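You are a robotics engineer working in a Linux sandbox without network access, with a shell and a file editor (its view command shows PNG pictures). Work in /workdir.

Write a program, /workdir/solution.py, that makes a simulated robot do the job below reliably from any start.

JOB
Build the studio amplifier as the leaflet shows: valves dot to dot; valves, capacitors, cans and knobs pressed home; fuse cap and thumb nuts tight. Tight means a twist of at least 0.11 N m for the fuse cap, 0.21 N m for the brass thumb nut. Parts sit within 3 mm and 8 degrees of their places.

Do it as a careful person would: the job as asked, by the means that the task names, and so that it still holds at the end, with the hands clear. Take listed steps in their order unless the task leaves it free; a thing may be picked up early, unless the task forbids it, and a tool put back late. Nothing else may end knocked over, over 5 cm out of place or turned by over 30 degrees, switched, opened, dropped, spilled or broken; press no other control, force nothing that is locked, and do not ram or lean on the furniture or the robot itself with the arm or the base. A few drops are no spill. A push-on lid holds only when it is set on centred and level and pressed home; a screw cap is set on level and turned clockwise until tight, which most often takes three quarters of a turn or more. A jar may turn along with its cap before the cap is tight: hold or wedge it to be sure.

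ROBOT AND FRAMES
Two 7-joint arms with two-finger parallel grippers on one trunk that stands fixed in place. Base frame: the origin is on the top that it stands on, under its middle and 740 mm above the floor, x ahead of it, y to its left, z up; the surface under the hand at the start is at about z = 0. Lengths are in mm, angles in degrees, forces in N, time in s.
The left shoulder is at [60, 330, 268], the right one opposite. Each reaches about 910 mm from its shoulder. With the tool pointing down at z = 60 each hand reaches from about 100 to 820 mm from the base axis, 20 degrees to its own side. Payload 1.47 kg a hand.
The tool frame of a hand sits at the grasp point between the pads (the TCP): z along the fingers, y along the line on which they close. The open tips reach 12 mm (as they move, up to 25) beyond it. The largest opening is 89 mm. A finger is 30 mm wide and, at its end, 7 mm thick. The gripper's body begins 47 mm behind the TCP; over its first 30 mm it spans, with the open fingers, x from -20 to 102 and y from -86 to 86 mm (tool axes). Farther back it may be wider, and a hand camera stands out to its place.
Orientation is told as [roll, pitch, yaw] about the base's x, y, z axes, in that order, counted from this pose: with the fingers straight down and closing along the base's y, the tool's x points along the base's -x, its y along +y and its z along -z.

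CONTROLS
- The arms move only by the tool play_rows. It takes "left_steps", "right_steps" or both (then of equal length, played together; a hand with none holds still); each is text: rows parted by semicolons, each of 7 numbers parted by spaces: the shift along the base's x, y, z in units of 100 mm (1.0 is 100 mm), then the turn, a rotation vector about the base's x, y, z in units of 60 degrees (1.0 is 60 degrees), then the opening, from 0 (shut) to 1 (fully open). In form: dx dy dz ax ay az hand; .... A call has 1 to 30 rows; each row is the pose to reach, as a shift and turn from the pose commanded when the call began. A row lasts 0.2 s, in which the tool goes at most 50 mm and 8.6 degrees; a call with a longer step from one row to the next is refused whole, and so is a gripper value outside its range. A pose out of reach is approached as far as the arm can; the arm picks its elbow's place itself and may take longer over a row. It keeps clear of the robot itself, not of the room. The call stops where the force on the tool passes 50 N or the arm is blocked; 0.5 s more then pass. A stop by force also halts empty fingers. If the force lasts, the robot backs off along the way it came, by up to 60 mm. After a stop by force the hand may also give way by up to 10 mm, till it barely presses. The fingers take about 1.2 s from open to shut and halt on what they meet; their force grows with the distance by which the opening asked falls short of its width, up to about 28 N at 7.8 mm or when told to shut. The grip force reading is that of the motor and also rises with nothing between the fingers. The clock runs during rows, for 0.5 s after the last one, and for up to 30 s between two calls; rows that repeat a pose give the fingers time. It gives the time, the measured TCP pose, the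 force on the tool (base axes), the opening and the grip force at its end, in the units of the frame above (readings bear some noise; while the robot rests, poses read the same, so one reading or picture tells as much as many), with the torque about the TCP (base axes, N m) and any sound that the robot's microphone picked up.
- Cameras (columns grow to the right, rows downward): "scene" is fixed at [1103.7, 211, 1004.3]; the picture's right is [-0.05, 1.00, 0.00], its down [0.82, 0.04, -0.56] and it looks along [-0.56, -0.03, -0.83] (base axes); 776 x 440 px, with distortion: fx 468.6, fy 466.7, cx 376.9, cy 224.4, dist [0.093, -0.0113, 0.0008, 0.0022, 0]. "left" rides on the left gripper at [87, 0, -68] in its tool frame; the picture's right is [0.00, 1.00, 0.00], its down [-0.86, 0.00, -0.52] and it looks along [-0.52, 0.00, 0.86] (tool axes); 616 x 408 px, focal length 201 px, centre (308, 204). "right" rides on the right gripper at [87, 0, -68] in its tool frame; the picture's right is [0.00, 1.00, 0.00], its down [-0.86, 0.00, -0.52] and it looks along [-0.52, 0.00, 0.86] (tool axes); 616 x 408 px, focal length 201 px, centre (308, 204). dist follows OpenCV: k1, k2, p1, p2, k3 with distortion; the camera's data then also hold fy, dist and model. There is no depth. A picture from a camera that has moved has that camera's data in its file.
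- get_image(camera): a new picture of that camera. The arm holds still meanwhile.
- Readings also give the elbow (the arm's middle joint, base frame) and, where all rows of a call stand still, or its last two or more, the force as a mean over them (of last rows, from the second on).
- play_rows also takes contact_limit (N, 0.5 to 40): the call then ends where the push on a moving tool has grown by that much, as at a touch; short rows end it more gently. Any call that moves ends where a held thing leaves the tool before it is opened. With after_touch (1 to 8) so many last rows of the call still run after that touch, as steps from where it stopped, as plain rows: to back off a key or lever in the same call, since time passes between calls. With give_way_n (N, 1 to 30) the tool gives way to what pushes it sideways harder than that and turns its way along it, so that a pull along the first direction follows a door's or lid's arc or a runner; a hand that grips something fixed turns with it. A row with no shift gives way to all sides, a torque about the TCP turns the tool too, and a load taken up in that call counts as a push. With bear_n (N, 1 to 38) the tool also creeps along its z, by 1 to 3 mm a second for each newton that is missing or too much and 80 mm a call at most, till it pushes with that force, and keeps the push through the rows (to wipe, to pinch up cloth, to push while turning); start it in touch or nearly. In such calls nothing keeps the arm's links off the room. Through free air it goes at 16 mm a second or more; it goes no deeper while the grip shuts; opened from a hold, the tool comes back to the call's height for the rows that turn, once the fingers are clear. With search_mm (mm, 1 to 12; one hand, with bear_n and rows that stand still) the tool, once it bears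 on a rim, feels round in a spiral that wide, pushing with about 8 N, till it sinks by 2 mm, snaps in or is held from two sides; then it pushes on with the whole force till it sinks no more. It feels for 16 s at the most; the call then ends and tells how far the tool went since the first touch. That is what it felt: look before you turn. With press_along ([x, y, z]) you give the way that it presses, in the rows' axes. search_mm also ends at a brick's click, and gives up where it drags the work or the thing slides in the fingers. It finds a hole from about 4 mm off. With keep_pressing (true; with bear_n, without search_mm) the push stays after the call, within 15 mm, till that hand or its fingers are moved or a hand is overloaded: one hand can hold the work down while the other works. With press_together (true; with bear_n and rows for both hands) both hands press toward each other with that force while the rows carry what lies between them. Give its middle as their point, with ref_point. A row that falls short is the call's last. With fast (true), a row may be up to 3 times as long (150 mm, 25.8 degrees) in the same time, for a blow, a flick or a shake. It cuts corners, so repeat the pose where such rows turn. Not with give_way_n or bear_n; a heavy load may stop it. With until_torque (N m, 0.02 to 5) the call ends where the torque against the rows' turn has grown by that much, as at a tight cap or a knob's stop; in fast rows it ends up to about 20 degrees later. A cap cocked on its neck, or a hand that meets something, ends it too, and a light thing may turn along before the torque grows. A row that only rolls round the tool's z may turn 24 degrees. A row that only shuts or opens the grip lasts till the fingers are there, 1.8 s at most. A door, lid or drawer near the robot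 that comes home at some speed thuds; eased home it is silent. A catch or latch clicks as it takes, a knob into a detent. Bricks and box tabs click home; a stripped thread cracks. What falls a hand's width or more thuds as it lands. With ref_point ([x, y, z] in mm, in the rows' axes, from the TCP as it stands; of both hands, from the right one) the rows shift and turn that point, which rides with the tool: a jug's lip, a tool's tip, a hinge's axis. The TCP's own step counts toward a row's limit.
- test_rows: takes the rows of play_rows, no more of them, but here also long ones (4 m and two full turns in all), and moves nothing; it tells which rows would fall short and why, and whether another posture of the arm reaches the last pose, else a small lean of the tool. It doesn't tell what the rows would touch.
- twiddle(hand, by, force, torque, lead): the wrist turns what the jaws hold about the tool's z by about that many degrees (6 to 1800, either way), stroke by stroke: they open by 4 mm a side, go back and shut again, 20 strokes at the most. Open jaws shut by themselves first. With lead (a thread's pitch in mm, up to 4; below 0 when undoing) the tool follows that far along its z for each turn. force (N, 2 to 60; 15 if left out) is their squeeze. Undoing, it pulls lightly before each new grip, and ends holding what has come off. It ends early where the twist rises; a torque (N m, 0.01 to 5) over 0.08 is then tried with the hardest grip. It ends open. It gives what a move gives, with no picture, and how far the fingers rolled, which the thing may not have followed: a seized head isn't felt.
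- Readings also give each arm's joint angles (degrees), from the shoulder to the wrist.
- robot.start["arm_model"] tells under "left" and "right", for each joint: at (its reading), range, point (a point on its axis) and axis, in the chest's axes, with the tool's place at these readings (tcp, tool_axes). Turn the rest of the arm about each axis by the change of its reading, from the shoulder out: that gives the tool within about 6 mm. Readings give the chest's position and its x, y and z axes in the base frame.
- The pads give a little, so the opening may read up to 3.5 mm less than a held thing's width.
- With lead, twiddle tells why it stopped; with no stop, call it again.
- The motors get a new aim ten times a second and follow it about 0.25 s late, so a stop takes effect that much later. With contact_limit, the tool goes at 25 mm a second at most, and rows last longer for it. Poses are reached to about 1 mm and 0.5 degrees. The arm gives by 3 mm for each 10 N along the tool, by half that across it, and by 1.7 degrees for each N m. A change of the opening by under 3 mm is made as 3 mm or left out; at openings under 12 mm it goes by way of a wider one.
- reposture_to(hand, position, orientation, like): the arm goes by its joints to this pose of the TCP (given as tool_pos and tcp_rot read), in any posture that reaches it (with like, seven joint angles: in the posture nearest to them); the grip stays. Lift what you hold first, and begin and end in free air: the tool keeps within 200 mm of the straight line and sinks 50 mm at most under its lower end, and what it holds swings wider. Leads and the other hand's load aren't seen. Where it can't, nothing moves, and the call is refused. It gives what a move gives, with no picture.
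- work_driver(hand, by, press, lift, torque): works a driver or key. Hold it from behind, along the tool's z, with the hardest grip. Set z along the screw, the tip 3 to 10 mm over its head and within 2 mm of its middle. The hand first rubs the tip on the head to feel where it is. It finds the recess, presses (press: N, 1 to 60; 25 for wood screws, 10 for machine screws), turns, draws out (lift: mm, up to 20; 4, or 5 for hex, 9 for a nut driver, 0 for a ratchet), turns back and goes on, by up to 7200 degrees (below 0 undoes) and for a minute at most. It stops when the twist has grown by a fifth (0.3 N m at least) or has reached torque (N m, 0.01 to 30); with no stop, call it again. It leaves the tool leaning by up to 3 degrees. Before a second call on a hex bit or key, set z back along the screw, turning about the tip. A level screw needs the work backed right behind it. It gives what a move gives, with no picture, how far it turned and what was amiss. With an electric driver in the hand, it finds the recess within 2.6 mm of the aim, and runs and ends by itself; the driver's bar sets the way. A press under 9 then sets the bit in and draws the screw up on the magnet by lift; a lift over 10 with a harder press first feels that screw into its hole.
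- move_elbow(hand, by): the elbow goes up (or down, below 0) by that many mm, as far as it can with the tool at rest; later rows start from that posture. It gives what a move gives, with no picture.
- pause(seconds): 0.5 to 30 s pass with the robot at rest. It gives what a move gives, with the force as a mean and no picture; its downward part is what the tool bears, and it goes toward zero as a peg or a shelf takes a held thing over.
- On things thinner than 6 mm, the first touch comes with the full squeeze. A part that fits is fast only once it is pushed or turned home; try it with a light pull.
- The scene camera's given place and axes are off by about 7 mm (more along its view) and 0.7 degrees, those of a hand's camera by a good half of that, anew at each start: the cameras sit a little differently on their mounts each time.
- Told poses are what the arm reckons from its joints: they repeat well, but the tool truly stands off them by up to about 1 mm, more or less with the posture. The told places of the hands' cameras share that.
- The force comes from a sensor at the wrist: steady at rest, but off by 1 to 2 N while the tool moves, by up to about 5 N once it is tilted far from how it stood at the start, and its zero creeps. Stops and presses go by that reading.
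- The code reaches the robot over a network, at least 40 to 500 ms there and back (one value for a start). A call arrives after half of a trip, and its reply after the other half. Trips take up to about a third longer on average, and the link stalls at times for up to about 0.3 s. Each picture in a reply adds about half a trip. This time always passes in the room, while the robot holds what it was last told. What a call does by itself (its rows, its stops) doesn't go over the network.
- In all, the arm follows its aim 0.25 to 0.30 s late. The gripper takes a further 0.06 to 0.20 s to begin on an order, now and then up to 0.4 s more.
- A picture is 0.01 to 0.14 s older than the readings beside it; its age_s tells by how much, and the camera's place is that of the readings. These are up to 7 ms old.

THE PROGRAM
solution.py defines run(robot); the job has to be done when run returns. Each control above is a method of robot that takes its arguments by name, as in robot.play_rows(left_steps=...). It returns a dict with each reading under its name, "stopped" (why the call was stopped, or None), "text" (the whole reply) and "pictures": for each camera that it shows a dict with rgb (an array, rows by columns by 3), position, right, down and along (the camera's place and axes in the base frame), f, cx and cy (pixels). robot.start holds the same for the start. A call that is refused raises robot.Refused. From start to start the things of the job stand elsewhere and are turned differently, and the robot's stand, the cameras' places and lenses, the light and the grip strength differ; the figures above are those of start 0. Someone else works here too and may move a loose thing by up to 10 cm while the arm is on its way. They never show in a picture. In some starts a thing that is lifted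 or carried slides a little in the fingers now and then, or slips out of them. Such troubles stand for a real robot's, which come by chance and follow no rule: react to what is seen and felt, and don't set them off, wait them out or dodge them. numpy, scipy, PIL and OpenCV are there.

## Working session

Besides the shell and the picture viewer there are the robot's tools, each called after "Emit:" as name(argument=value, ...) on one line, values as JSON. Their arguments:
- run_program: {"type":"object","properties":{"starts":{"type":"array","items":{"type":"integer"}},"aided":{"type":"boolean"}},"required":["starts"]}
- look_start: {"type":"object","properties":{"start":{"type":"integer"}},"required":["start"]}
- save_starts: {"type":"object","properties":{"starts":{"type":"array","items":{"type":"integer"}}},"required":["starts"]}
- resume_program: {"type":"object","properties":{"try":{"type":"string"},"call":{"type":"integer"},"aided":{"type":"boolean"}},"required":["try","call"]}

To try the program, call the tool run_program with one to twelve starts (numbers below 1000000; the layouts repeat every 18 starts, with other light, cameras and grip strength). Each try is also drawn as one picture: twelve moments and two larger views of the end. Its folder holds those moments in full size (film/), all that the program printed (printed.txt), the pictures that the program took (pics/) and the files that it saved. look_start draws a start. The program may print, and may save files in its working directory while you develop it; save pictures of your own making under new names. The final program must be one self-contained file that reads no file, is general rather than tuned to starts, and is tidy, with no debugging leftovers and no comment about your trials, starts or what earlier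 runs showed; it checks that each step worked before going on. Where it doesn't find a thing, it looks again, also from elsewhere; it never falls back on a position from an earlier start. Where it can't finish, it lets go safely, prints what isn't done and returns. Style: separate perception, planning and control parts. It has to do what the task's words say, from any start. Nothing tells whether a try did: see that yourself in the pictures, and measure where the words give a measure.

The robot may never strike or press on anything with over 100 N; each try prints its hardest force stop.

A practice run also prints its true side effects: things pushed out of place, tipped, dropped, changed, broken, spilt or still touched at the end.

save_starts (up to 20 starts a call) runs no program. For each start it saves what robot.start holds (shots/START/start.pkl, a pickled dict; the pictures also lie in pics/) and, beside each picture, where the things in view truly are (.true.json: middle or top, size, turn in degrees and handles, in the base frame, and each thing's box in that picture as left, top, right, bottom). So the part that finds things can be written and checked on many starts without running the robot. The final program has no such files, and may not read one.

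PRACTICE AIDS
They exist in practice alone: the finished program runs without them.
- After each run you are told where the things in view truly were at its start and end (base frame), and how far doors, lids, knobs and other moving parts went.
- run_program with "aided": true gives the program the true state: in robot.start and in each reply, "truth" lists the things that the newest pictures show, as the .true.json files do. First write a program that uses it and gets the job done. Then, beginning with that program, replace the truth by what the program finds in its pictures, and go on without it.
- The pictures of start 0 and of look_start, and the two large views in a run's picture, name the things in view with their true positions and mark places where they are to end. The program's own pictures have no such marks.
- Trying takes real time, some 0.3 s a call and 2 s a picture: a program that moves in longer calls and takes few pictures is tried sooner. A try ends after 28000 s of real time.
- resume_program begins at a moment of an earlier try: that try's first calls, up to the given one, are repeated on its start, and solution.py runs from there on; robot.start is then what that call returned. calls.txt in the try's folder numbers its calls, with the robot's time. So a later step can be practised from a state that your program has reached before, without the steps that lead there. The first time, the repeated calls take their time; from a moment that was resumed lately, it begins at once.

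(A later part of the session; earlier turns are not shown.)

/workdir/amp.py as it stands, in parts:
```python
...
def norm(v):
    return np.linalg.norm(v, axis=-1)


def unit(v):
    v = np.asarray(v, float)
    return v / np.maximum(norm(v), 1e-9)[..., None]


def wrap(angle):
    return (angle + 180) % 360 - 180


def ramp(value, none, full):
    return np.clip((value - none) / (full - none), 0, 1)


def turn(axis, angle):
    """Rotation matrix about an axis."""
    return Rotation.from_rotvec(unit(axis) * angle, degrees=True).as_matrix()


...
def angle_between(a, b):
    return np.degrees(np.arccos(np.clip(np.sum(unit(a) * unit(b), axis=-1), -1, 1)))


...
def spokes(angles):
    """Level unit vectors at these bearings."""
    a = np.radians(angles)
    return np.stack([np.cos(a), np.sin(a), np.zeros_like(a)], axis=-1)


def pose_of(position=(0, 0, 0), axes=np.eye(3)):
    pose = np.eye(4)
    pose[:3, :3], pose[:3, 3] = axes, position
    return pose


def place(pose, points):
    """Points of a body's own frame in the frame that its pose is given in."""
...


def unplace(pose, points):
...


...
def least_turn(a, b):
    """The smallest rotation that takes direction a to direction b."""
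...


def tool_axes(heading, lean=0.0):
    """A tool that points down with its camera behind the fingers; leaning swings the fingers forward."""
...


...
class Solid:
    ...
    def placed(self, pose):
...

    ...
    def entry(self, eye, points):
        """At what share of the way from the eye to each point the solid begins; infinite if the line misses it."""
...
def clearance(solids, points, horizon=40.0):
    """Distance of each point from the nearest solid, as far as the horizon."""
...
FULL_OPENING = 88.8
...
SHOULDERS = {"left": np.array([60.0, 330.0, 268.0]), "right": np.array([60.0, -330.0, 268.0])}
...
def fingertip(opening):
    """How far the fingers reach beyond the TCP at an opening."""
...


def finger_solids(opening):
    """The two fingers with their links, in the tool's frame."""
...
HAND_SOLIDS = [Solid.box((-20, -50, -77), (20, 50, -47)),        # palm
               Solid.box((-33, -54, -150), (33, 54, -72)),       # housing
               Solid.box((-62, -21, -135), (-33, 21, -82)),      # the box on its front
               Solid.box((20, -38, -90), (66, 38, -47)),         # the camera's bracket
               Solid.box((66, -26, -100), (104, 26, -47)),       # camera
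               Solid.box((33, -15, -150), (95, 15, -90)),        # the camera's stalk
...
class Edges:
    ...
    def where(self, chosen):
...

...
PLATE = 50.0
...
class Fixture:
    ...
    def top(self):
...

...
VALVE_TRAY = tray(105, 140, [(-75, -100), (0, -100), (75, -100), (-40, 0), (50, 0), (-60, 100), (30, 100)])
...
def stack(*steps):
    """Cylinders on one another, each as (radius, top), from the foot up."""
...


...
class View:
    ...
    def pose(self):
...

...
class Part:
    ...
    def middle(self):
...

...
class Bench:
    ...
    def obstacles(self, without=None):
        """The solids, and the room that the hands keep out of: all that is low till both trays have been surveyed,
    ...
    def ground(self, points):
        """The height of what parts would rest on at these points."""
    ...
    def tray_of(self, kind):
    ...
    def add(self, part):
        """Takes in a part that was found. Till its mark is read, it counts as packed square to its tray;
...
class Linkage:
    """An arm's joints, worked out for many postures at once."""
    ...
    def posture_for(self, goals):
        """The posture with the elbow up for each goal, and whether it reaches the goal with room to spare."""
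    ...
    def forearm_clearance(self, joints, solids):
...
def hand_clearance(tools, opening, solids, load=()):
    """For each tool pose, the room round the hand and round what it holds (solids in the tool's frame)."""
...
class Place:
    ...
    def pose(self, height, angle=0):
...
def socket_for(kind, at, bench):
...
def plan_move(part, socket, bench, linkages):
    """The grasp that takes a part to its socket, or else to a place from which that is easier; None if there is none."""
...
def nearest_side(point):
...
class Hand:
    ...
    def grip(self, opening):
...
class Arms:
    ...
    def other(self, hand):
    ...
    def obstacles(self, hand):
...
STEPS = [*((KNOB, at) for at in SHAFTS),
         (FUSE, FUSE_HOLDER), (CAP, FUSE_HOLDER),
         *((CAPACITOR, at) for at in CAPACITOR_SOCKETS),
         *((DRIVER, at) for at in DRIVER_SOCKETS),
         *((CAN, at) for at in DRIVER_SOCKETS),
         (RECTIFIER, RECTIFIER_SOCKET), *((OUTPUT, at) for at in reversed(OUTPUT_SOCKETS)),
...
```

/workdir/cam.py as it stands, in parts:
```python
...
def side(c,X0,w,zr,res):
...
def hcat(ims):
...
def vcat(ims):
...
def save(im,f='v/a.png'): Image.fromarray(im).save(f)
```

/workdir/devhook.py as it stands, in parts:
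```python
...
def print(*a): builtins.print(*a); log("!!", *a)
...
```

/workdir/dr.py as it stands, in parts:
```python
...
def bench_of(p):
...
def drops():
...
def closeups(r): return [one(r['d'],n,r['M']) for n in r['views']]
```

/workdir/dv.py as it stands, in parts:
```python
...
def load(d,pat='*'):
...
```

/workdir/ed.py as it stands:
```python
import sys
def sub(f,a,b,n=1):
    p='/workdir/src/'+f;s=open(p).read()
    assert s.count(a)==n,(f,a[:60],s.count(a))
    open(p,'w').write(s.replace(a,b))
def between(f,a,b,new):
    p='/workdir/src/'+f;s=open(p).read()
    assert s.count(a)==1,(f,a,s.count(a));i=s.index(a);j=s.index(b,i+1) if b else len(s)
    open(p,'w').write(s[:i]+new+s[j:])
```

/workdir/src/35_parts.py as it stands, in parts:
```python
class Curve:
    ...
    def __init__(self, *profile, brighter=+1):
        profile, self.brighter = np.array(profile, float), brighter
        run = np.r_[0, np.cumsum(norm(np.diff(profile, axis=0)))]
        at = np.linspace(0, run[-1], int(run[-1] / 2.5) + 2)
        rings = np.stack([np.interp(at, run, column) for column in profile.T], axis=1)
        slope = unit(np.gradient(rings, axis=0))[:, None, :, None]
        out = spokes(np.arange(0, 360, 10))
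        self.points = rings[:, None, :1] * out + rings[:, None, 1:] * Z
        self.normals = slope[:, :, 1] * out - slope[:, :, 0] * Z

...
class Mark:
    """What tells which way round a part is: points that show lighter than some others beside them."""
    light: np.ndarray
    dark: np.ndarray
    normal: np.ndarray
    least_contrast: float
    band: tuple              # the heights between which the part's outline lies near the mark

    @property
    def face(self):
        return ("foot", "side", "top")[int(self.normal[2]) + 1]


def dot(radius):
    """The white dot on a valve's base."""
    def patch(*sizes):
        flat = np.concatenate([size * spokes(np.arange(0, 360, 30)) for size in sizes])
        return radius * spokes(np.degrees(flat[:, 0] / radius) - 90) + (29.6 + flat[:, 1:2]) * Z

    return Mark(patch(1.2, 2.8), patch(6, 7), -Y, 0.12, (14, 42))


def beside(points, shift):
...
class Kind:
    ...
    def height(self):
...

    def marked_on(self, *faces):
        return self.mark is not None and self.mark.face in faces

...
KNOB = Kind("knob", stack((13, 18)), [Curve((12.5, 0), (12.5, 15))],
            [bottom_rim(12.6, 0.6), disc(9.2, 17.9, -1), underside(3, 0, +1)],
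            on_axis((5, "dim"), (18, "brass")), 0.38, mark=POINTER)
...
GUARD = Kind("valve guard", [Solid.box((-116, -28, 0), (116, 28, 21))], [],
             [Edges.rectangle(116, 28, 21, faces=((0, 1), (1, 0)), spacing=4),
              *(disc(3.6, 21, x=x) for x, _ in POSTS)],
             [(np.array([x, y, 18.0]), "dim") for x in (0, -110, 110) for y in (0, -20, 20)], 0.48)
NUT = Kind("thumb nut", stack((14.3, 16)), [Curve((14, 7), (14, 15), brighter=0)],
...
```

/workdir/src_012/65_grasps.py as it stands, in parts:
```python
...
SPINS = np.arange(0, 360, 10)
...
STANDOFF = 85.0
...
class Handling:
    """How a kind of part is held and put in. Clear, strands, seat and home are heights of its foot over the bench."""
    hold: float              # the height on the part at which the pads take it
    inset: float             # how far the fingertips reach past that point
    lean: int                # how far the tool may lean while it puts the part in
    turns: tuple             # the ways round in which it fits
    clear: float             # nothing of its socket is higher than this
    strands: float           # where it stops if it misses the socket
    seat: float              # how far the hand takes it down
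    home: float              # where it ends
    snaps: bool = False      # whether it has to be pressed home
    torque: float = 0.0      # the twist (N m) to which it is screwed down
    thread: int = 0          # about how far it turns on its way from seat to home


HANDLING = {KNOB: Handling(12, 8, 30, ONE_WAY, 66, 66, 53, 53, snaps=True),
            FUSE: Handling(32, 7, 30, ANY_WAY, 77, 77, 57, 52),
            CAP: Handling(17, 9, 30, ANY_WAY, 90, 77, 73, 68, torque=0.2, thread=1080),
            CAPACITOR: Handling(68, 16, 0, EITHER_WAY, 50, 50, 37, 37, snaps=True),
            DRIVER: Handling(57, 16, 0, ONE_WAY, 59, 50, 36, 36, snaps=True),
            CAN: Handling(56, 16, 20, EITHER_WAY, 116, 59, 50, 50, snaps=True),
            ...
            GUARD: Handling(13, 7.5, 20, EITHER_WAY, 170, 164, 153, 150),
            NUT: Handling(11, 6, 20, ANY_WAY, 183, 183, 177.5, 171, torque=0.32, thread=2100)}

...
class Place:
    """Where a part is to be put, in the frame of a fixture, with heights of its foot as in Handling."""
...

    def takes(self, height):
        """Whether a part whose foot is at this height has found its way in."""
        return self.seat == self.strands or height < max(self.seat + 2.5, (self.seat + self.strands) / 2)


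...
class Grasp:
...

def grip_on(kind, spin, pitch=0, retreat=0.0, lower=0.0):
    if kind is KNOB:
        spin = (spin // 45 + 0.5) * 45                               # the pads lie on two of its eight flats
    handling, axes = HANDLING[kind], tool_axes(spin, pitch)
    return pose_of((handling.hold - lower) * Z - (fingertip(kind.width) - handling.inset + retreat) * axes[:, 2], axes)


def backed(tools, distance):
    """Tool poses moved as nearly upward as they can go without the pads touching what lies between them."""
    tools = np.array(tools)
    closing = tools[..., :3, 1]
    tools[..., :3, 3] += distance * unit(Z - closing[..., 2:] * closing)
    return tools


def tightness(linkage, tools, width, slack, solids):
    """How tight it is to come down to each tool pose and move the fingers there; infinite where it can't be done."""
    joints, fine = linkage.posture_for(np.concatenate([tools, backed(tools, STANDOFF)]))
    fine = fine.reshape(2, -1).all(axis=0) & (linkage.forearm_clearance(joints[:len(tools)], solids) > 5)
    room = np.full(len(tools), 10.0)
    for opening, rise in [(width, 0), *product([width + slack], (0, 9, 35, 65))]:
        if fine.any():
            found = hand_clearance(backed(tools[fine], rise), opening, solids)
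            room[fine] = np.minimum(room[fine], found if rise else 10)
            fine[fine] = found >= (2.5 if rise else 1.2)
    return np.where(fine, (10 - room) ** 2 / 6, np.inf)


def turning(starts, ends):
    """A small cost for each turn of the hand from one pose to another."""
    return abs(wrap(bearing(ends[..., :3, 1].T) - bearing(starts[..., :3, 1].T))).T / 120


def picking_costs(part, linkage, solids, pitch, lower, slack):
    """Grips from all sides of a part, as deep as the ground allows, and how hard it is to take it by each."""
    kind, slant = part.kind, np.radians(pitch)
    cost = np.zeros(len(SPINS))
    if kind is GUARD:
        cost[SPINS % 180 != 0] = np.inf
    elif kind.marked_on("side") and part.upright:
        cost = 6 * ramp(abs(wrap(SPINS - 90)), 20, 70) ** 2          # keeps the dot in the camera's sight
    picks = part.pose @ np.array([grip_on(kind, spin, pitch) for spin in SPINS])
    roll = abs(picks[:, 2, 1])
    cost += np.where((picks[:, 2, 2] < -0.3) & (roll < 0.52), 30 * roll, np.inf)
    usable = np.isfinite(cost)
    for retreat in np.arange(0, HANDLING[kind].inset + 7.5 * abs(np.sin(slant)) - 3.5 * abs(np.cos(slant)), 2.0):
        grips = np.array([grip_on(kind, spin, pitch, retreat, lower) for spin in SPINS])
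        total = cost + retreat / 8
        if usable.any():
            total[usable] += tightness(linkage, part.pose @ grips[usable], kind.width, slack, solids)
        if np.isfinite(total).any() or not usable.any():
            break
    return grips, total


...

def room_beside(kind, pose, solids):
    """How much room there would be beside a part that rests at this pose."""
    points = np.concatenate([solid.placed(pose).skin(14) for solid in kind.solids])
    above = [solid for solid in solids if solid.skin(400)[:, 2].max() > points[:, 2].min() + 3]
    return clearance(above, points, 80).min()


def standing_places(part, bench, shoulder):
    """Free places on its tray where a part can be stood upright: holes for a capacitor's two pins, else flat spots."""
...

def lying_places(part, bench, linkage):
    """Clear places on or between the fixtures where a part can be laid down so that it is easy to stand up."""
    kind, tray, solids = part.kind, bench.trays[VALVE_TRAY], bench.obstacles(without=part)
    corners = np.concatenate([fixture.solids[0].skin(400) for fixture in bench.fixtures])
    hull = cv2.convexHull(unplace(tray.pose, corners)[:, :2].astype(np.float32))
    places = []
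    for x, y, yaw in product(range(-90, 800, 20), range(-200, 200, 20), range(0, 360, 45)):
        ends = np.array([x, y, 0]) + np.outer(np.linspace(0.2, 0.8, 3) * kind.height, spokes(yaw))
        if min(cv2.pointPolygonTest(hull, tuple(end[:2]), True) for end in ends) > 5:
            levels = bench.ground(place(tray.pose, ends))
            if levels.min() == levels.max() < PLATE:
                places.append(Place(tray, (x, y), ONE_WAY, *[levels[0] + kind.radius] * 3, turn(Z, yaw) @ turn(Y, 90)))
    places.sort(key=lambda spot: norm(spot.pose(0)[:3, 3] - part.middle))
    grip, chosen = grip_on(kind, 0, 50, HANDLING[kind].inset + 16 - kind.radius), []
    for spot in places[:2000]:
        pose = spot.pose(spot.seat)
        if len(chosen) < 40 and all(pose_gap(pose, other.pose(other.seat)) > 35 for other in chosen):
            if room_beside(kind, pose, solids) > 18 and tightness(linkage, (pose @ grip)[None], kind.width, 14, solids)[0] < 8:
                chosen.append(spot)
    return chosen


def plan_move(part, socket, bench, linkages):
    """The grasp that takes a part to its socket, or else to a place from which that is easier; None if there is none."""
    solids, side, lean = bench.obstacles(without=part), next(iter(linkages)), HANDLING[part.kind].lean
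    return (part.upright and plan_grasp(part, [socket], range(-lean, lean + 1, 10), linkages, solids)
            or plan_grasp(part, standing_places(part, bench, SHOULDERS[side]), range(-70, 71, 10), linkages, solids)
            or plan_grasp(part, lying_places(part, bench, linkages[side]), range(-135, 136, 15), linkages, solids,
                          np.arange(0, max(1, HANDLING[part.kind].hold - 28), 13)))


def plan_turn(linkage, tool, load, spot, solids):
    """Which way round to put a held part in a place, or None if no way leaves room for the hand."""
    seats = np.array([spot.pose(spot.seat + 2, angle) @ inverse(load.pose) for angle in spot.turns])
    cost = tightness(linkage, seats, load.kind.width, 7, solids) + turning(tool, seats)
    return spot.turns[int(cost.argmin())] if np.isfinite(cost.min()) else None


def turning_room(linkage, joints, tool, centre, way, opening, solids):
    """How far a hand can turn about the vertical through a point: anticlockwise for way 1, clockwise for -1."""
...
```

```bash
cd /workdir; export OMP_NUM_THREADS=1 OPENBLAS_NUM_THREADS=1; cat >> dr.py <<'EOF'
LAB=pickle.load(open('/workdir/labels.pkl','rb')) if os.path.exists('/workdir/labels.pkl') else {}
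def links(d):
    st=pickle.load(open(d+'/start.pkl','rb'))
    return {s:Linkage(st['arm_model'][s],np.array(st['chest position'])) for s in SHOULDERS}
def free_socket(K,b):
    for k,at in STEPS:
        if k is K and not any(q.kind is K and norm(q.pose[:2,3]-at)<5 for q in b.fitted): return socket_for(K,at,b)
def home_links(K,b,L):
    home=nearest_side(b.tray_of(K).pose[:3,3]);return {s:L[s] for s in sorted(L,key=lambda s:s!=home)}
def say(g,so):
    if not g: return 'NONE'
    return f"{g.side[0]} pitch{angle_between(g.grip[:3,2],-Z):.0f} cost{g.cost:.0f} "+('socket' if g.place is so else 'stand' if g.place.axes[2,2]>.5 else 'lie')
EOF
cat > pl.py <<'EOF'
from dr import *
for r in list(drops())[int(sys.argv[1])::int(sys.argv[2])]:
    if r['id'] not in LAB or sys.argv[3:] and r['id'] not in sys.argv[3:]: continue
    K=r['K'];b=bench_of(closeups(r)[0].p);q=Part(K,LAB[r['id']]);b.add(q);so=free_socket(K,b);t=time.time()
    g=plan_move(q,so,b,home_links(K,b,links(r['d'])))
    print(r['id'],K.name[:8].ljust(8),f'tilt{angle_between(q.axis,Z):.0f}',q.middle.round(),say(g,so),f'{time.time()-t:.0f}s',flush=True)
EOF
(python pl.py 0 2 > o1.txt 2>&1 & python pl.py 1 2 > o2.txt 2>&1; wait); sort -V o1.txt o2.txt | grep -v "tilt0 .*socket"
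```

```text
78.0 fuse cap tilt180 [624. 167.  13.] NONE 19s
78.2 capacito tilt90 [359.  85.  66.] NONE 49s
78.5 output v tilt95 [  21. -121.   34.] r pitch50 cost1 stand 0s
78.6 knob     tilt88 [440.  43.  61.] l pitch75 cost22 lie 24s
78.7 valve gu tilt0 [622. 461.  31.] NONE 11s
78.9 shield c tilt103 [384.  48.  79.] l pitch120 cost34 lie 31s
79.0 fuse     tilt90 [600. 244.   5.] l pitch90 cost14 lie 19s
79.1 shield c tilt69 [614. 404.  52.] l pitch50 cost23 stand 5s
79.3 knob     tilt0 [523.  85.   9.] NONE 37s
79.4 output v tilt88 [ 302. -231.   38.] r pitch70 cost21 stand 4s
79.5 rectifie tilt89 [421. 102.  68.] r pitch105 cost22 lie 29s
79.7 shield c tilt91 [520. 290.  20.] NONE 35s
80.0 driver v tilt91 [195.  79.  14.] NONE 32s
80.1 output v tilt102 [ 68. -11.  27.] NONE 48s
80.2 knob     tilt0 [333.  48.  59.] NONE 41s
80.3 knob     tilt88 [692. 177.  12.] NONE 19s
80.9 shield c tilt91 [689. 237.  40.] l pitch50 cost6 stand 1s
82.0 shield c tilt90 [674.  94.  20.] l pitch50 cost1 stand 0s
82.2 fuse cap tilt91 [640. 185.  32.] l pitch90 cost31 lie 16s
82.3 shield c tilt89 [659. 351.  40.] l pitch70 cost19 stand 4s
82.5 output v tilt85 [168. 121.  19.] NONE 42s
82.6 fuse     tilt90 [575. 220.   5.] NONE 13s
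82.7 knob     tilt31 [591. 219.  10.] NONE 27s
82.8 valve gu tilt69 [531. 257. 105.] l pitch10 cost13 stand 1s
82.10 driver v tilt92 [431.  -9.  15.] r pitch90 cost42 lie 38s
84.0 knob     tilt87 [731. 253.  32.] l pitch75 cost22 lie 19s
84.1 capacito tilt90 [250. -21.  37.] r pitch90 cost29 lie 52s
84.4 valve gu tilt180 [572. 350.  31.] NONE 9s
84.8 fuse cap tilt90 [718. 225.  32.] l pitch70 cost14 stand 3s
85.0 rectifie tilt90 [213.  47.  17.] NONE 54s
85.1 driver v tilt91 [ 236. -117.   35.] r pitch60 cost8 lie 13s
85.6 knob     tilt0 [708. 282.  29.] l pitch30 cost11 stand 3s
85.8 shield c tilt90 [639. 306.  40.] l pitch70 cost7 stand 1s
86.1 fuse     tilt89 [681. 460.  25.] l pitch70 cost8 stand 1s
86.5 shield c tilt75 [551. 287.  39.] l pitch50 cost0 stand 0s
86.6 driver v tilt92 [336.  31.  64.] l pitch75 cost40 lie 36s
86.7 fuse cap tilt88 [697. 296.  32.] l pitch60 cost9 stand 1s
88.1 knob     tilt0 [544.  86.  59.] NONE 34s
88.2 fuse cap tilt90 [673. 154.  11.] NONE 22s
88.4 output v tilt86 [381. 152.  70.] NONE 56s
88.6 driver v tilt91 [-106.  144.   14.] l pitch70 cost29 stand 4s
88.8 knob     tilt0 [683. 257.  29.] l pitch0 cost0 stand 2s
89.1 knob     tilt87 [550.  79.  12.] l pitch75 cost22 lie 20s
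89.3 fuse cap tilt88 [525. 186.  61.] l pitch90 cost24 lie 21s
89.5 knob     tilt88 [764. 353.  32.] NONE 19s
89.7 driver v tilt91 [ 74. 108.  14.] r pitch60 cost12 stand 3s
89.8 shield c tilt89 [611. 215.  21.] NONE 36s
89.9 output v tilt85 [119.  64.  21.] r pitch70 cost7 stand 2s
```

```bash
cd /workdir; export OMP_NUM_THREADS=1 OPENBLAS_NUM_THREADS=1; cp -r src src_013; cat > e1.py <<'EOF'
from ed import *
sub('35_parts.py','''        profile, self.brighter = np.array(profile, float), brighter
''','''        profile = np.array(profile, float)
        self.profile, self.brighter = profile, brighter
''')
sub('35_parts.py','''    def marked_on(self, *faces):
''','''    def radius_at(self, heights):
        """The radius of its smooth sides, and zero where there are none."""
        return np.max([np.interp(heights, *curve.profile.T[::-1], left=0, right=0) for curve in self.curves], axis=0)

    def span(self, closing):
        """Its size between pads that close along a direction of its own frame."""
        return self.height if abs(closing[2]) > 0.7 else self.width

    def marked_on(self, *faces):
''')
sub('35_parts.py','for x in (0, -110, 110) for y in (0, -20, 20)], 0.48)','for x in (0, -110, 110) for y in (0, -20, 20)], 0.4)')
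sub('50_finding.py','''    @property
    def solids(self):
        return [solid.placed(self.pose) for solid in self.kind.solids]
''','''    @property
    def solids(self):
        return [solid.placed(self.pose) for solid in self.kind.solids]

    def rested(self, level):
        """The part as it would come to stand or lie on a surface at this height."""
        standing = abs(self.axis[2]) > 0.7
        axis = np.sign(self.axis[2]) * Z if standing else unit(self.axis * (1, 1, 0))
        middle = np.r_[self.middle[:2], level + (self.kind.height / 2 if standing else self.kind.radius)]
        return replace(self, pose=pose_of(middle - self.kind.height / 2 * axis, least_turn(self.axis, axis) @ self.pose[:3, :3]))
''')
sub('65_grasps.py','''    thread: int = 0          # about how far it turns on its way from seat to home
''','''    thread: int = 0          # about how far it turns on its way from seat to home
    totter: int = 0          # how far it may be tilted when it is let go and still come to stand
''')
sub('65_grasps.py','66, 66, 53, 53, snaps=True)','66, 66, 53, 53, snaps=True, totter=20)')
sub('65_grasps.py','torque=0.2, thread=1080)','torque=0.2, thread=1080, totter=20)')
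sub('65_grasps.py','torque=0.32, thread=2100)','torque=0.32, thread=2100, totter=10)')
sub('65_grasps.py','''    def takes(self, height):
''','''    def tilted(self, axes, rise):
        return replace(self, axes=axes, clear=self.clear + rise, strands=self.strands + rise, seat=self.seat + rise)

    def takes(self, height):
''')
between('65_grasps.py','def grip_on(','def backed(','''def grip_on(kind, spin, pitch=0, retreat=0.0):
    if kind is KNOB:
        spin = (spin // 45 + 0.5) * 45                               # the pads lie on two of its eight flats
    handling, axes = HANDLING[kind], tool_axes(spin, pitch)
    return pose_of(handling.hold * Z - (fingertip(kind.width) - handling.inset + retreat) * axes[:, 2], axes)


@lru_cache(maxsize=None)
def spare_grips(kind):
    """The grips that can lift a round part at all, with the fingers pointing toward its +x: their poses, the part's
    size between the pads, and how poor a hold each gives."""
    heights, step, found = np.arange(0.5, kind.height), 3 if kind.height < 30 else 5, []
    radii, skin = kind.radius_at(heights), np.concatenate([solid.skin(12) for solid in kind.solids])
    shifts = np.arange(0, kind.height / 2 + 16, step)
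    shifts = np.r_[-shifts[:0:-1], shifts]
    for pitch, roll in [*product(range(0, 181, 10), (0, 180)), *product([90] * (kind.height <= 80), (90, -90))]:
        axes, endwise = tool_axes(0, pitch) @ turn(Z, roll), roll % 180 != 0
        for aside, ahead in product(shifts, shifts):
            tips = pose_of(kind.height / 2 * Z + axes @ (aside, 0, ahead), axes)
            x, _, z = unplace(tips, heights[:, None] * Z).T
            widest = np.max(radii, where=(abs(x) < 16) & (z < 1), initial=0)
            pinched = (abs(x) < 13.5) & (z < -1.4) & (z > -33) & (radii > max(widest - 1, 0))
            if pinched.sum() < (4 if kind.height < 30 else 8):
                continue
            span = kind.height if endwise else 2 * widest + 0.8
            grip = tips @ pose_of(-fingertip(span) * Z)
            if clearance(HAND_SOLIDS, unplace(grip, skin)).min() > 4:
                cost = (1.5 * max(0, 10 - pinched.sum()) + max(0, 8 + z[pinched].min()) + abs(x[pinched].mean()) / 3
                        + abs(heights[pinched].mean() - HANDLING[kind].hold) / 6 + endwise * kind.height / 8)
                found.append((grip, round(span), cost))
    return [np.array(column) for column in zip(*found)]


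''')
between('65_grasps.py','def tightness(','def turning(','''def tightness(linkage, tools, width, slack, solids):
    """How tight it is to come down to each tool pose and move the fingers there; infinite where it can't be done."""
    tips = np.concatenate([solid.skin(15) for solid in finger_solids(width + slack)[:2]])
    fine = clearance(solids, tips @ tools[:, :3, :3].transpose(0, 2, 1) + tools[:, None, :3, 3], 3).min(axis=1) >= 1.2
    if fine.any():
        joints, reached = linkage.posture_for(np.concatenate([tools[fine], backed(tools[fine], STANDOFF)]))
        fine[fine] = reached.reshape(2, -1).all(axis=0) & (linkage.forearm_clearance(joints[:fine.sum()], solids) > 5)
    room = np.full(len(tools), 10.0)
    for opening, rise in [(width, 0), *product([width + slack], (0, 9, 35, 65))]:
        if fine.any():
            found = hand_clearance(backed(tools[fine], rise), opening, solids)
            room[fine] = np.minimum(room[fine], found if rise else 10)
            fine[fine] = found >= (2.5 if rise else 1.2)
    return np.where(fine, (10 - room) ** 2 / 6, np.inf)


''')
between('65_grasps.py','def picking_costs(','def room_beside(','''def slant_cost(tools):
    """What speaks against tool poses whose pads are not level with each other; infinite for those that lie too flat."""
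    roll = abs(tools[..., 2, 1])
    return np.where((tools[..., 2, 2] < -0.3) & (roll < 0.52), 30 * roll, np.inf)


def picking_costs(part, linkage, solids, pitch, slack):
    """Grips from all sides of a part, as deep as the ground allows, and how hard it is to take it by each."""
    kind, slant = part.kind, np.radians(pitch)
    cost = slant_cost(part.pose @ np.array([grip_on(kind, spin, pitch) for spin in SPINS]))
    if kind is GUARD:
        cost[SPINS % 180 != 0] = np.inf
    elif kind.marked_on("side"):
        cost += 6 * ramp(abs(wrap(SPINS - 90)), 20, 70) ** 2         # keeps the dot in the camera's sight
    usable = np.isfinite(cost)
    for retreat in np.arange(0, HANDLING[kind].inset + 7.5 * abs(np.sin(slant)) - 3.5 * abs(np.cos(slant)), 2.0):
        grips = np.array([grip_on(kind, spin, pitch, retreat) for spin in SPINS])
        total = cost + retreat / 8
        if usable.any():
            total[usable] += tightness(linkage, part.pose @ grips[usable], kind.width, slack, solids)
        if np.isfinite(total).any() or not usable.any():
            break
    return grips, total


def plan_grasp(part, spot, lean, linkages, solids):
    """The easiest of the usual grasps by which a part can be taken and put in a place, or None.
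    The linkages are given by side, the preferred arm first."""
    best = None
    choices = [(8 * rank + abs(pitch) / 3 + (14 - slack) / 2, side, pitch, slack)
               for (rank, side), pitch, slack in product(enumerate(linkages), range(-lean, lean + 1, 10), (14, 7))]
    for prior, side, pitch, slack in sorted(choices):
        if best and prior >= best.cost:
            break
        grips, cost = picking_costs(part, linkages[side], solids, pitch, slack)
        cost[part.tried(side, grips)] = np.inf
        if prior + cost.min() + 1 < (best.cost if best else np.inf):
            seats = spot.pose(spot.seat) @ grips
            ends = (np.arange(len(SPINS))[:, None] + np.array(spot.turns) // 10) % len(SPINS)
            seat_cost, needed = np.full(len(SPINS), np.inf), np.unique(ends[np.isfinite(cost)])
            seat_cost[needed] = tightness(linkages[side], seats[needed], part.kind.width, 9, solids)
            total = prior + cost + (seat_cost[ends] + turning((part.pose @ grips)[:, None], seats[ends])).min(axis=1)
            if total.min() < (best.cost if best else np.inf):
                best = Grasp(side, grips[total.argmin()], part.kind.width + slack, spot, total.min())
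    return best


def releases(kind, rest):
    """For each spare grip, how to let the part go on level ground so that it comes to rest tilted by this much
    (0 is upright, 90 lying): its tilt as it is let go, the height of its foot then, and what speaks against that."""
    grips, spans, _ = spare_grips(kind)
    totter, options = HANDLING[kind].totter, []
    skin = np.concatenate([solid.skin(4) for solid in kind.solids])
    corners = np.concatenate([solid.skin(400) for solid in finger_solids(kind.width) + HAND_SOLIDS])
    for tilt in rest + np.arange(0, totter * (rest < 180) + 1, 10):
        up = turn(Y, tilt)[2]
        rise = -(skin @ up).min()
        margin = np.where(corners[:, 2] < -40, 5, 1.7)
        drop = np.maximum(0, (margin - (up @ grips[:, :3, :3]) @ corners.T).max(axis=1) - grips[:, :3, 3] @ up - rise)
        lean = angle_between(grips[:, :3, 2], -up)
        cost = (tilt - rest) / 5 + 2 * drop + (lean / 25) ** 2 + slant_cost(pose_of(axes=turn(Y, tilt)) @ grips)
        options.append([np.full(len(grips), tilt), rise + drop, np.where(drop <= 6 * (totter > 0), cost, np.inf)])
    options = np.array(options)
    return options[options[:, 2].argmin(axis=0), :, np.arange(len(grips))].T


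def plan_regrasp(part, rest, places, linkages, solids):
    """An easy grasp of any sort by which a round part can be brought to rest in one of the places, or None."""
    grips, spans, holds = spare_grips(part.kind)
    tilts, rises, letting_go = releases(part.kind, rest)
    spins = np.array([pose_of(axes=turn(Z, spin)) for spin in SPINS])
    picks = part.pose @ spins[:, None] @ grips
    priors = holds + letting_go + slant_cost(picks) + (angle_between(picks[..., :3, 2], -Z) / 25) ** 2
    order = np.argsort(priors, axis=None)[:np.isfinite(priors).sum()]

    @lru_cache(maxsize=None)
    def best_place(side, index):
        spots = [spot.tilted(turn(Y, tilts[index]), rises[index]) for spot in places]
        ways = [(rank, spot.pose(spot.seat, angle) @ grips[index]) for rank, spot in enumerate(spots) for angle in spot.turns[::3]]
        ranks, seats = (np.array(column) for column in zip(*ways))
        cost = tightness(linkages[side], seats, spans[index], 9, solids) + ranks / len(places)
        return cost.min(), spots[ranks[cost.argmin()]]

    best = None
    for chunk in np.array_split(order, len(order) // 400 + 1):
        if not places or not len(chunk) or best and priors.flat[chunk[0]] + 6 > best.cost:
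            break
        spin, index = np.unravel_index(chunk, priors.shape)
        for (rank, side), slack, span in product(enumerate(linkages), (14, 7), np.unique(spans[index])):
            group = np.flatnonzero((spans[index] == span) & ~part.tried(side, spins[spin] @ grips[index]))
            cost = priors.flat[chunk[group]] + 8 * rank + (14 - slack) / 2
            if not len(group) or span + slack > FULL_OPENING or best and cost[0] + 6 > best.cost:
                continue
            cost += tightness(linkages[side], picks[spin[group], index[group]], span, slack, solids)
            for total, i in sorted(zip(cost, group))[:3]:
                if total < (best.cost - 2 if best else np.inf):
                    seat_cost, spot = best_place(side, index[i])
                    if total + seat_cost < (best.cost if best else np.inf):
                        spot = spot.tilted(spot.axes @ spins[spin[i], :3, :3].T, 0)
                        best = Grasp(side, spins[spin[i]] @ grips[index[i]], span + slack, spot, total + seat_cost)
    return best


''')
between('65_grasps.py','def lying_places(','def plan_turn(','''def lying_places(part, bench, linkage):
    """Clear places on or between the fixtures where a part can be laid down so that it is easy to stand up."""
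    kind, tray, solids = part.kind, bench.trays[VALVE_TRAY], bench.obstacles(without=part)
    corners = np.concatenate([fixture.solids[0].skin(400) for fixture in bench.fixtures])
    hull = cv2.convexHull(unplace(tray.pose, corners)[:, :2].astype(np.float32))
    feet = np.array([(x, y, 0) for x, y in product(range(-90, 800, 20), range(-200, 200, 20))
                     if cv2.pointPolygonTest(hull, (x, y), True) > 5])
    feet, yaws = np.repeat(feet, 8, axis=0), np.resize(np.arange(0, 360, 45), 8 * len(feet))
    axes = place(tray.pose, feet[:, None] + np.linspace(0, kind.height, 5)[:, None] * spokes(yaws)[:, None])
    edges = axes[:, :, None] + 22 * spokes(np.arange(0, 360, 45))
    levels = bench.ground(edges.reshape(-1, 3)).reshape(len(feet), -1)
    room = clearance(solids, edges + (levels[:, :1, None, None] + kind.radius + 5) * Z).min(axis=(1, 2))
    usable = (levels.min(axis=1) == levels.max(axis=1)) & (levels[:, 0] < PLATE) & (room > kind.radius)
    usable &= np.array([cv2.pointPolygonTest(hull, tuple(top[:2]), True) > 5 for top in unplace(tray.pose, axes[:, -1])])
    grip, chosen = grip_on(kind, 0, 50, HANDLING[kind].inset + 16 - kind.radius), []
    for i in sorted(np.flatnonzero(usable), key=lambda i: norm(axes[i, 2] - part.middle)):
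        spot = Place(tray, tuple(feet[i, :2]), (yaws[i],), *[levels[i, 0]] * 3)
        if len(chosen) < 40 and all(spot.turns != other.turns or norm(np.subtract(spot.at, other.at)) > 50 for other in chosen):
            tool = spot.tilted(turn(Y, 90), kind.radius).pose(spot.seat + kind.radius, yaws[i]) @ grip
            if tightness(linkage, tool[None], kind.width, 14, solids)[0] < 8:
                chosen.append(spot)
    return chosen


def plan_move(part, socket, bench, linkages):
    """The grasp that takes a part to its socket, or else to a place from which that is easier; None if there is none."""
    solids, side = bench.obstacles(without=part), next(iter(linkages))
    grasp = part.upright and plan_grasp(part, socket, HANDLING[part.kind].lean, linkages, solids)
    if grasp:
        return grasp
    stands = standing_places(part, bench, SHOULDERS[side])
    if part.kind is GUARD:
        return next(filter(None, (plan_grasp(part, spot, 30, linkages, solids) for spot in stands)), None)
    return (plan_regrasp(part, 0, stands, linkages, solids)
            or plan_regrasp(part, 90, lying_places(part, bench, linkages[side]), linkages, solids)
            or part.axis[2] < -0.7 and plan_regrasp(part, 180, stands, linkages, solids) or None)


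''')
sub('65_grasps.py','tightness(linkage, seats, load.kind.width, 7, solids)','tightness(linkage, seats, load.span, 7, solids)')
sub('50_finding.py','''    def rested(self, level):
''','''    @property
    def span(self):
        """Its size between the pads, for a part that is given in a tool's frame."""
        return self.kind.height if abs(self.axis[1]) > 0.7 else self.kind.width

    def tried(self, side, grips):
        """Which of these grips are like one that has failed with this arm."""
        alike = np.zeros(len(grips), bool)
        for grasp in self.failed:
            alike |= (grasp.side == side) & (angle_between(grips[:, :3, 1:3].transpose(0, 2, 1), grasp.grip[:3, 1:3].T).max(axis=1) < 40)
        return alike

    def rested(self, level):
''')
sub('35_parts.py','''    def span(self, closing):
        """Its size between pads that close along a direction of its own frame."""
        return self.height if abs(closing[2]) > 0.7 else self.width

''','')
EOF
python e1.py; ./mk.sh; cat >> dr.py <<'EOF'
def say(g,so,K=None):
    if not g: return 'NONE'
    if not hasattr(g,'grip'): return f'SHOVE {g}'
    s=f"{g.side[0]} pitch{angle_between(g.grip[:3,2],-Z):.0f} open{g.opening:.0f} cost{g.cost:.0f} "
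    return s+('socket' if g.place is so else f'tilt{angle_between(g.place.axes[:,2],Z):.0f} seat{g.place.seat:.0f} at{np.round(g.place.pose(0)[:2,3])}')+(' endwise' if abs(g.grip[2,1])>.7 else '')
EOF
python - <<'EOF'
from dr import *
for K in HANDLING:
    if K is GUARD: continue
    t=time.time();g,s,c=spare_grips(K);t1=time.time();a=releases(K,0);print(K.name,len(g),np.unique(s),f'{t1-t:.1f} {time.time()-t1:.1f}',np.isfinite(a[2]).sum())
EOF
(python pl.py 0 2 > o1.txt 2>&1 & python pl.py 1 2 > o2.txt 2>&1; wait); sort -V o1.txt o2.txt | grep -v "tilt0 .*socket"
```

```text
Traceback (most recent call last):
Traceback (most recent call last):
TypeError: can't multiply sequence by non-int of type 'numpy.bool'
TypeError: can't multiply sequence by non-int of type 'numpy.bool'
  File "/workdir/amp.py", line 1365, in spare_grips
  File "/workdir/amp.py", line 1365, in spare_grips
  File "/workdir/amp.py", line 1480, in plan_regrasp
  File "/workdir/amp.py", line 1480, in plan_regrasp
  File "/workdir/amp.py", line 1571, in plan_move
  File "/workdir/amp.py", line 1571, in plan_move
  File "/workdir/pl.py", line 5, in <module>
  File "/workdir/pl.py", line 5, in <module>
    for pitch, roll in [*product(range(0, 181, 10), (0, 180)), *product([90] * (kind.height <= 80), (90, -90))]:
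    for pitch, roll in [*product(range(0, 181, 10), (0, 180)), *product([90] * (kind.height <= 80), (90, -90))]:
    grips, spans, holds = spare_grips(part.kind)
    grips, spans, holds = spare_grips(part.kind)
    g=plan_move(q,so,b,home_links(K,b,links(r['d'])))
    g=plan_move(q,so,b,home_links(K,b,links(r['d'])))
    return (plan_regrasp(part, 0, stands, linkages, solids)
    return (plan_regrasp(part, 0, stands, linkages, solids)
            ~~~~~~~~~~~~^^^^^^^^^^^^^^^^^^^^^^^^^^^^^^^^^^^
            ~~~~~~~~~~~~^^^^^^^^^^^^^^^^^^^^^^^^^^^^^^^^^^^
                          ~~~~~~~~~~~^^^^^^^^^^^
                          ~~~~~~~~~~~^^^^^^^^^^^
                                                                        ~~~~~^~~~~~~~~~~~~~~~~~~~~
                                                                        ~~~~~^~~~~~~~~~~~~~~~~~~~~Traceback (most recent call last):
  File "<stdin>", line 4, in <module>
  File "/workdir/amp.py", line 1365, in spare_grips
    for pitch, roll in [*product(range(0, 181, 10), (0, 180)), *product([90] * (kind.height <= 80), (90, -90))]:
                                                                        ~~~~~^~~~~~~~~~~~~~~~~~~~~
TypeError: can't multiply sequence by non-int of type 'numpy.bool'
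```

```bash
cd /workdir; export OMP_NUM_THREADS=1 OPENBLAS_NUM_THREADS=1; cat > e1.py <<'EOF'
from ed import *
sub('65_grasps.py','*product([90] * (kind.height <= 80), (90, -90))]','(90, 90), (90, -90)]')
EOF
python e1.py; ./mk.sh
python - <<'EOF'
from dr import *
for K in HANDLING:
    if K is GUARD: continue
    t=time.time();g,s,c=spare_grips(K);t1=time.time();a=releases(K,0);print(K.name,len(g),np.unique(s),f'{t1-t:.1f} {time.time()-t1:.1f}',np.isfinite(a[2]).sum())
EOF
(timeout 500 python pl.py 0 2 > o1.txt 2>&1 & timeout 500 python pl.py 1 2 > o2.txt 2>&1; wait); sort -V o1.txt o2.txt | grep -v "tilt0 .*socket"
```

```text
knob 3700 [18 26] 0.5 0.0 728
fuse 2064 [10 38] 0.3 0.0 304
fuse cap 5046 [26] 0.7 0.0 1277
capacitor 2984 [32 85] 1.0 0.0 998
driver valve 2813 [28 29 80] 0.9 0.0 856
shield can 3106 [42 74] 1.0 0.0 865
output valve 1637 [ 34  35  46 117] 1.1 0.0 440
rectifier valve 2848 [ 34  35  37 107] 1.2 0.0 925
thumb nut 2554 [16 29] 0.3 0.0 518
78.0 fuse cap tilt180 [624. 167.  13.] l pitch130 open40 cost14 tilt100 seat37 at[657. 216.] 4s
78.2 capacito tilt90 [359.  85.  66.] NONE 6s
78.5 output v tilt95 [  21. -121.   34.] r pitch50 open60 cost7 tilt0 seat20 at[173.  22.] 1s
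78.6 knob     tilt88 [440.  43.  61.] l pitch80 open40 cost23 tilt20 seat24 at[652. 264.] 1s
78.7 valve gu tilt0 [622. 461.  31.] NONE 1s
78.9 shield c tilt103 [384.  48.  79.] l pitch110 open56 cost7 tilt90 seat42 at[235. -98.] 6s
79.0 fuse     tilt90 [600. 244.   5.] NONE 4s
79.1 shield c tilt69 [614. 404.  52.] l pitch30 open56 cost7 tilt0 seat20 at[726. 421.] 0s
79.3 knob     tilt0 [523.  85.   9.] l pitch0 open40 cost4 tilt0 seat20 at[726. 421.] 1s
79.4 output v tilt88 [ 302. -231.   38.] r pitch60 open48 cost21 tilt0 seat20 at[190. -36.] 2s
79.5 rectifie tilt89 [421. 102.  68.] r pitch100 open51 cost12 tilt90 seat38 at[210.  -7.] 4s
79.7 shield c tilt91 [520. 290.  20.] l pitch90 open88 cost14 tilt90 seat42 at[642. 380.] endwise 2s
80.0 driver v tilt91 [195.  79.  14.] r pitch80 open42 cost19 tilt90 seat34 at[187.   3.] 3s
80.1 output v tilt102 [ 68. -11.  27.] NONE 2s
80.2 knob     tilt0 [333.  48.  59.] NONE 14s
80.3 knob     tilt88 [692. 177.  12.] l pitch70 open40 cost16 tilt20 seat24 at[749. 269.] 0s
80.9 shield c tilt91 [689. 237.  40.] l pitch50 open56 cost8 tilt0 seat20 at[549. 357.] 1s
82.0 shield c tilt90 [674.  94.  20.] l pitch50 open56 cost7 tilt0 seat20 at[690. 246.] 0s
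82.2 fuse cap tilt91 [640. 185.  32.] l pitch50 open40 cost19 tilt20 seat24 at[675. 406.] 1s
82.3 shield c tilt89 [659. 351.  40.] l pitch70 open56 cost15 tilt0 seat20 at[675. 406.] 0s
82.5 output v tilt85 [168. 121.  19.] NONE 4s
82.6 fuse     tilt90 [575. 220.   5.] NONE 2s
82.7 knob     tilt31 [591. 219.  10.] NONE 2s
82.8 valve gu tilt69 [531. 257. 105.] l pitch10 open70 cost3 tilt0 seat20 at[606. 448.] 0s
82.10 driver v tilt92 [431.  -9.  15.] NONE 4s
84.0 knob     tilt87 [731. 253.  32.] l pitch80 open40 cost20 tilt20 seat28 at[727. 207.] 0s
84.1 capacito tilt90 [250. -21.  37.] r pitch100 open46 cost23 tilt90 seat36 at[117. -91.] 10s
84.4 valve gu tilt180 [572. 350.  31.] NONE 0s
84.8 fuse cap tilt90 [718. 225.  32.] l pitch80 open40 cost19 tilt20 seat24 at[576. 361.] 0s
85.0 rectifie tilt90 [213.  47.  17.] NONE 2s
85.1 driver v tilt91 [ 236. -117.   35.] l pitch70 open43 cost33 tilt0 seat20 at[198. -66.] 2s
85.6 knob     tilt0 [708. 282.  29.] l pitch0 open40 cost7 tilt0 seat20 at[676. 419.] 1s
85.8 shield c tilt90 [639. 306.  40.] l pitch70 open56 cost9 tilt0 seat20 at[603. 339.] 0s
86.1 fuse     tilt89 [681. 460.  25.] NONE 4s
86.5 shield c tilt75 [551. 287.  39.] l pitch50 open56 cost5 tilt0 seat20 at[533. 365.] 1s
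86.6 driver v tilt92 [336.  31.  64.] NONE 4s
86.7 fuse cap tilt88 [697. 296.  32.] l pitch70 open33 cost15 tilt10 seat22 at[533. 365.] 0s
88.1 knob     tilt0 [544.  86.  59.] NONE 4s
88.2 fuse cap tilt90 [673. 154.  11.] l pitch90 open40 cost5 tilt90 seat33 at[755. 257.] endwise 4s
88.4 output v tilt86 [381. 152.  70.] NONE 5s
88.6 driver v tilt91 [-106.  144.   14.] l pitch90 open42 cost8 tilt90 seat34 at[132. -52.] 3s
88.8 knob     tilt0 [683. 257.  29.] l pitch0 open40 cost0 tilt0 seat20 at[682. 255.] 2s
89.1 knob     tilt87 [550.  79.  12.] l pitch70 open40 cost13 tilt20 seat24 at[707. 337.] 0s
89.3 fuse cap tilt88 [525. 186.  61.] l pitch110 open40 cost6 tilt90 seat13 at[612. 100.] 5s
89.5 knob     tilt88 [764. 353.  32.] l pitch80 open40 cost24 tilt20 seat24 at[707. 337.] 0s
89.7 driver v tilt91 [ 74. 108.  14.] r pitch40 open35 cost19 tilt0 seat20 at[191. -20.] 1s
89.8 shield c tilt89 [611. 215.  21.] l pitch90 open88 cost13 tilt90 seat42 at[690. 223.] endwise 3s
89.9 output v tilt85 [119.  64.  21.] r pitch70 open60 cost9 tilt0 seat20 at[191. -20.] 0s
```

```bash
cd /workdir; export OMP_NUM_THREADS=1 OPENBLAS_NUM_THREADS=1; cat > e1.py <<'EOF'
from ed import *
sub('65_grasps.py','np.arange(0.5, kind.height), 3 if kind.height < 30 else 5, []','np.arange(0.5, kind.height), np.clip(kind.radius // 4, 2, 5), []')
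sub('65_grasps.py','product(shifts, shifts):','product(shifts, shifts + 2):')
sub('65_grasps.py','(4 if kind.height < 30 else 8)','(4 if kind.height < 40 else 8)')
between('65_grasps.py','def slant_cost(','def picking_costs(','''def slant_cost(up):
    """What speaks against a tool with the vertical along this direction of its frame: pads that are not level with
    each other, or fingers that lie too flat."""
    roll = abs(up[..., 1])
    return np.where((up[..., 2] < -0.3) & (roll < 0.52), 30 * roll, np.inf)


''')
sub('65_grasps.py','slant_cost(part.pose @ np.array([grip_on(kind, spin, pitch) for spin in SPINS]))','slant_cost(np.array([part.pose[2] @ grip_on(kind, spin, pitch) for spin in SPINS]))')
between('65_grasps.py','        rise = -(skin @ up).min()','        options.append(','''        rise, ups = -(skin @ up).min(), up @ grips[:, :3, :3]
        drop = np.maximum(0, (margins - ups @ corners.T).max(axis=1) - grips[:, :3, 3] @ up - rise)
        cost = (tilt - rest) / 5 + 2 * drop + slant_cost(ups) + (angle_between(ups, -Z) / 25) ** 2
''')
sub('65_grasps.py','''    for tilt in rest + np.arange(''','''    margins = np.where(corners[:, 2] < -40, 5, 1.7)
    for tilt in rest + np.arange(''')
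sub('65_grasps.py','''    picks = part.pose @ spins[:, None] @ grips
    priors = holds + letting_go + slant_cost(picks) + (angle_between(picks[..., :3, 2], -Z) / 25) ** 2
''','''    ups = np.einsum("si,nij->snj", (part.pose @ spins)[:, 2, :3], grips[:, :3, :3])
    priors = holds + letting_go + slant_cost(ups) + (angle_between(ups, -Z) / 25) ** 2
''')
sub('65_grasps.py','''        for (rank, side), slack, span in product(enumerate(linkages), (14, 7), np.unique(spans[index])):
            group = np.flatnonzero((spans[index] == span) & ~part.tried(side, spins[spin] @ grips[index]))
''','''        turned = spins[spin] @ grips[index]
        for (rank, side), slack, span in product(enumerate(linkages), (14, 7), np.unique(spans[index])):
            group = np.flatnonzero((spans[index] == span) & ~part.tried(side, turned))
''')
sub('65_grasps.py','picks[spin[group], index[group]], span','part.pose @ turned[group], span')
sub('65_grasps.py','Grasp(side, spins[spin[i]] @ grips[index[i]], span','Grasp(side, turned[i], span')
sub('65_grasps.py','    grips, spans, _ = spare_grips(kind)\n    totter, options = HANDLING[kind].totter, []','    grips, totter, options = spare_grips(kind)[0], HANDLING[kind].totter, []')
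EOF
python e1.py; ./mk.sh
cat >> dr.py <<'EOF'
def plot(b,q,extra=(),half=110,size=300):
    c=q.middle;g=np.linspace(-half,half,size);P=np.stack(np.meshgrid(c[0]+g,c[1]-g),-1);P=np.dstack([P,np.zeros((size,size))])
    def height(S):
        h=np.zeros((size,size))
        for s in S:
            if norm(s.pose[:2,3]-c[:2])<half*1.5+norm(s.half): h=np.maximum(h,np.nan_to_num(1e5*(1-s.entry(np.r_[c[:2],1e5],P)),neginf=0))
        return h
    h=height(b.obstacles(without=q));im=np.dstack([255-np.clip(h*1.3,0,230)]*3).astype(np.uint8)
    im[height(q.solids)>0]=(255,80,80)
    for S,col in extra: m=height(S)>0;im[m]=im[m]//2+np.array(col)//2
    return np.ascontiguousarray(im)
EOF
cat > t.py <<'EOF'
from dr import *
ims=[]
for r in drops():
    if r['id'] not in sys.argv[1:]: continue
    K=r['K'];b=bench_of(closeups(r)[0].p);q=Part(K,LAB[r['id']]);b.add(q);so=free_socket(K,b)
    g=plan_move(q,so,b,home_links(K,b,links(r['d'])));print(r['id'],K.name,say(g,so),flush=True)
    im=plot(b,q);cv2.putText(im,f"{r['id']} {K.name[:6]} {'ok' if g else 'NONE'}",(2,14),0,.5,(255,0,255),2);ims.append(im)
save(vcat([hcat(ims[i:i+5]) for i in range(0,len(ims),5)]))
EOF
python t.py 78.2 78.7 79.0 80.1 80.2 82.5 82.6 82.7 82.10 85.0 86.1 86.6 88.1 88.4 84.1
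```

```text
78.2 capacitor NONE
78.7 valve guard NONE
79.0 fuse l pitch90 open24 cost8 tilt90 seat5 at[658. 153.]
80.1 output valve NONE
80.2 knob NONE
82.5 output valve NONE
82.6 fuse NONE
82.7 knob NONE
82.10 driver valve r pitch90 open87 cost28 tilt90 seat34 at[ 317. -142.] endwise
84.1 capacitor r pitch100 open46 cost19 tilt90 seat36 at[117. -91.]
85.0 rectifier valve NONE
86.1 fuse l pitch90 open52 cost17 tilt90 seat25 at[701. 449.] endwise
86.6 driver valve NONE
88.1 knob NONE
88.4 output valve NONE
```

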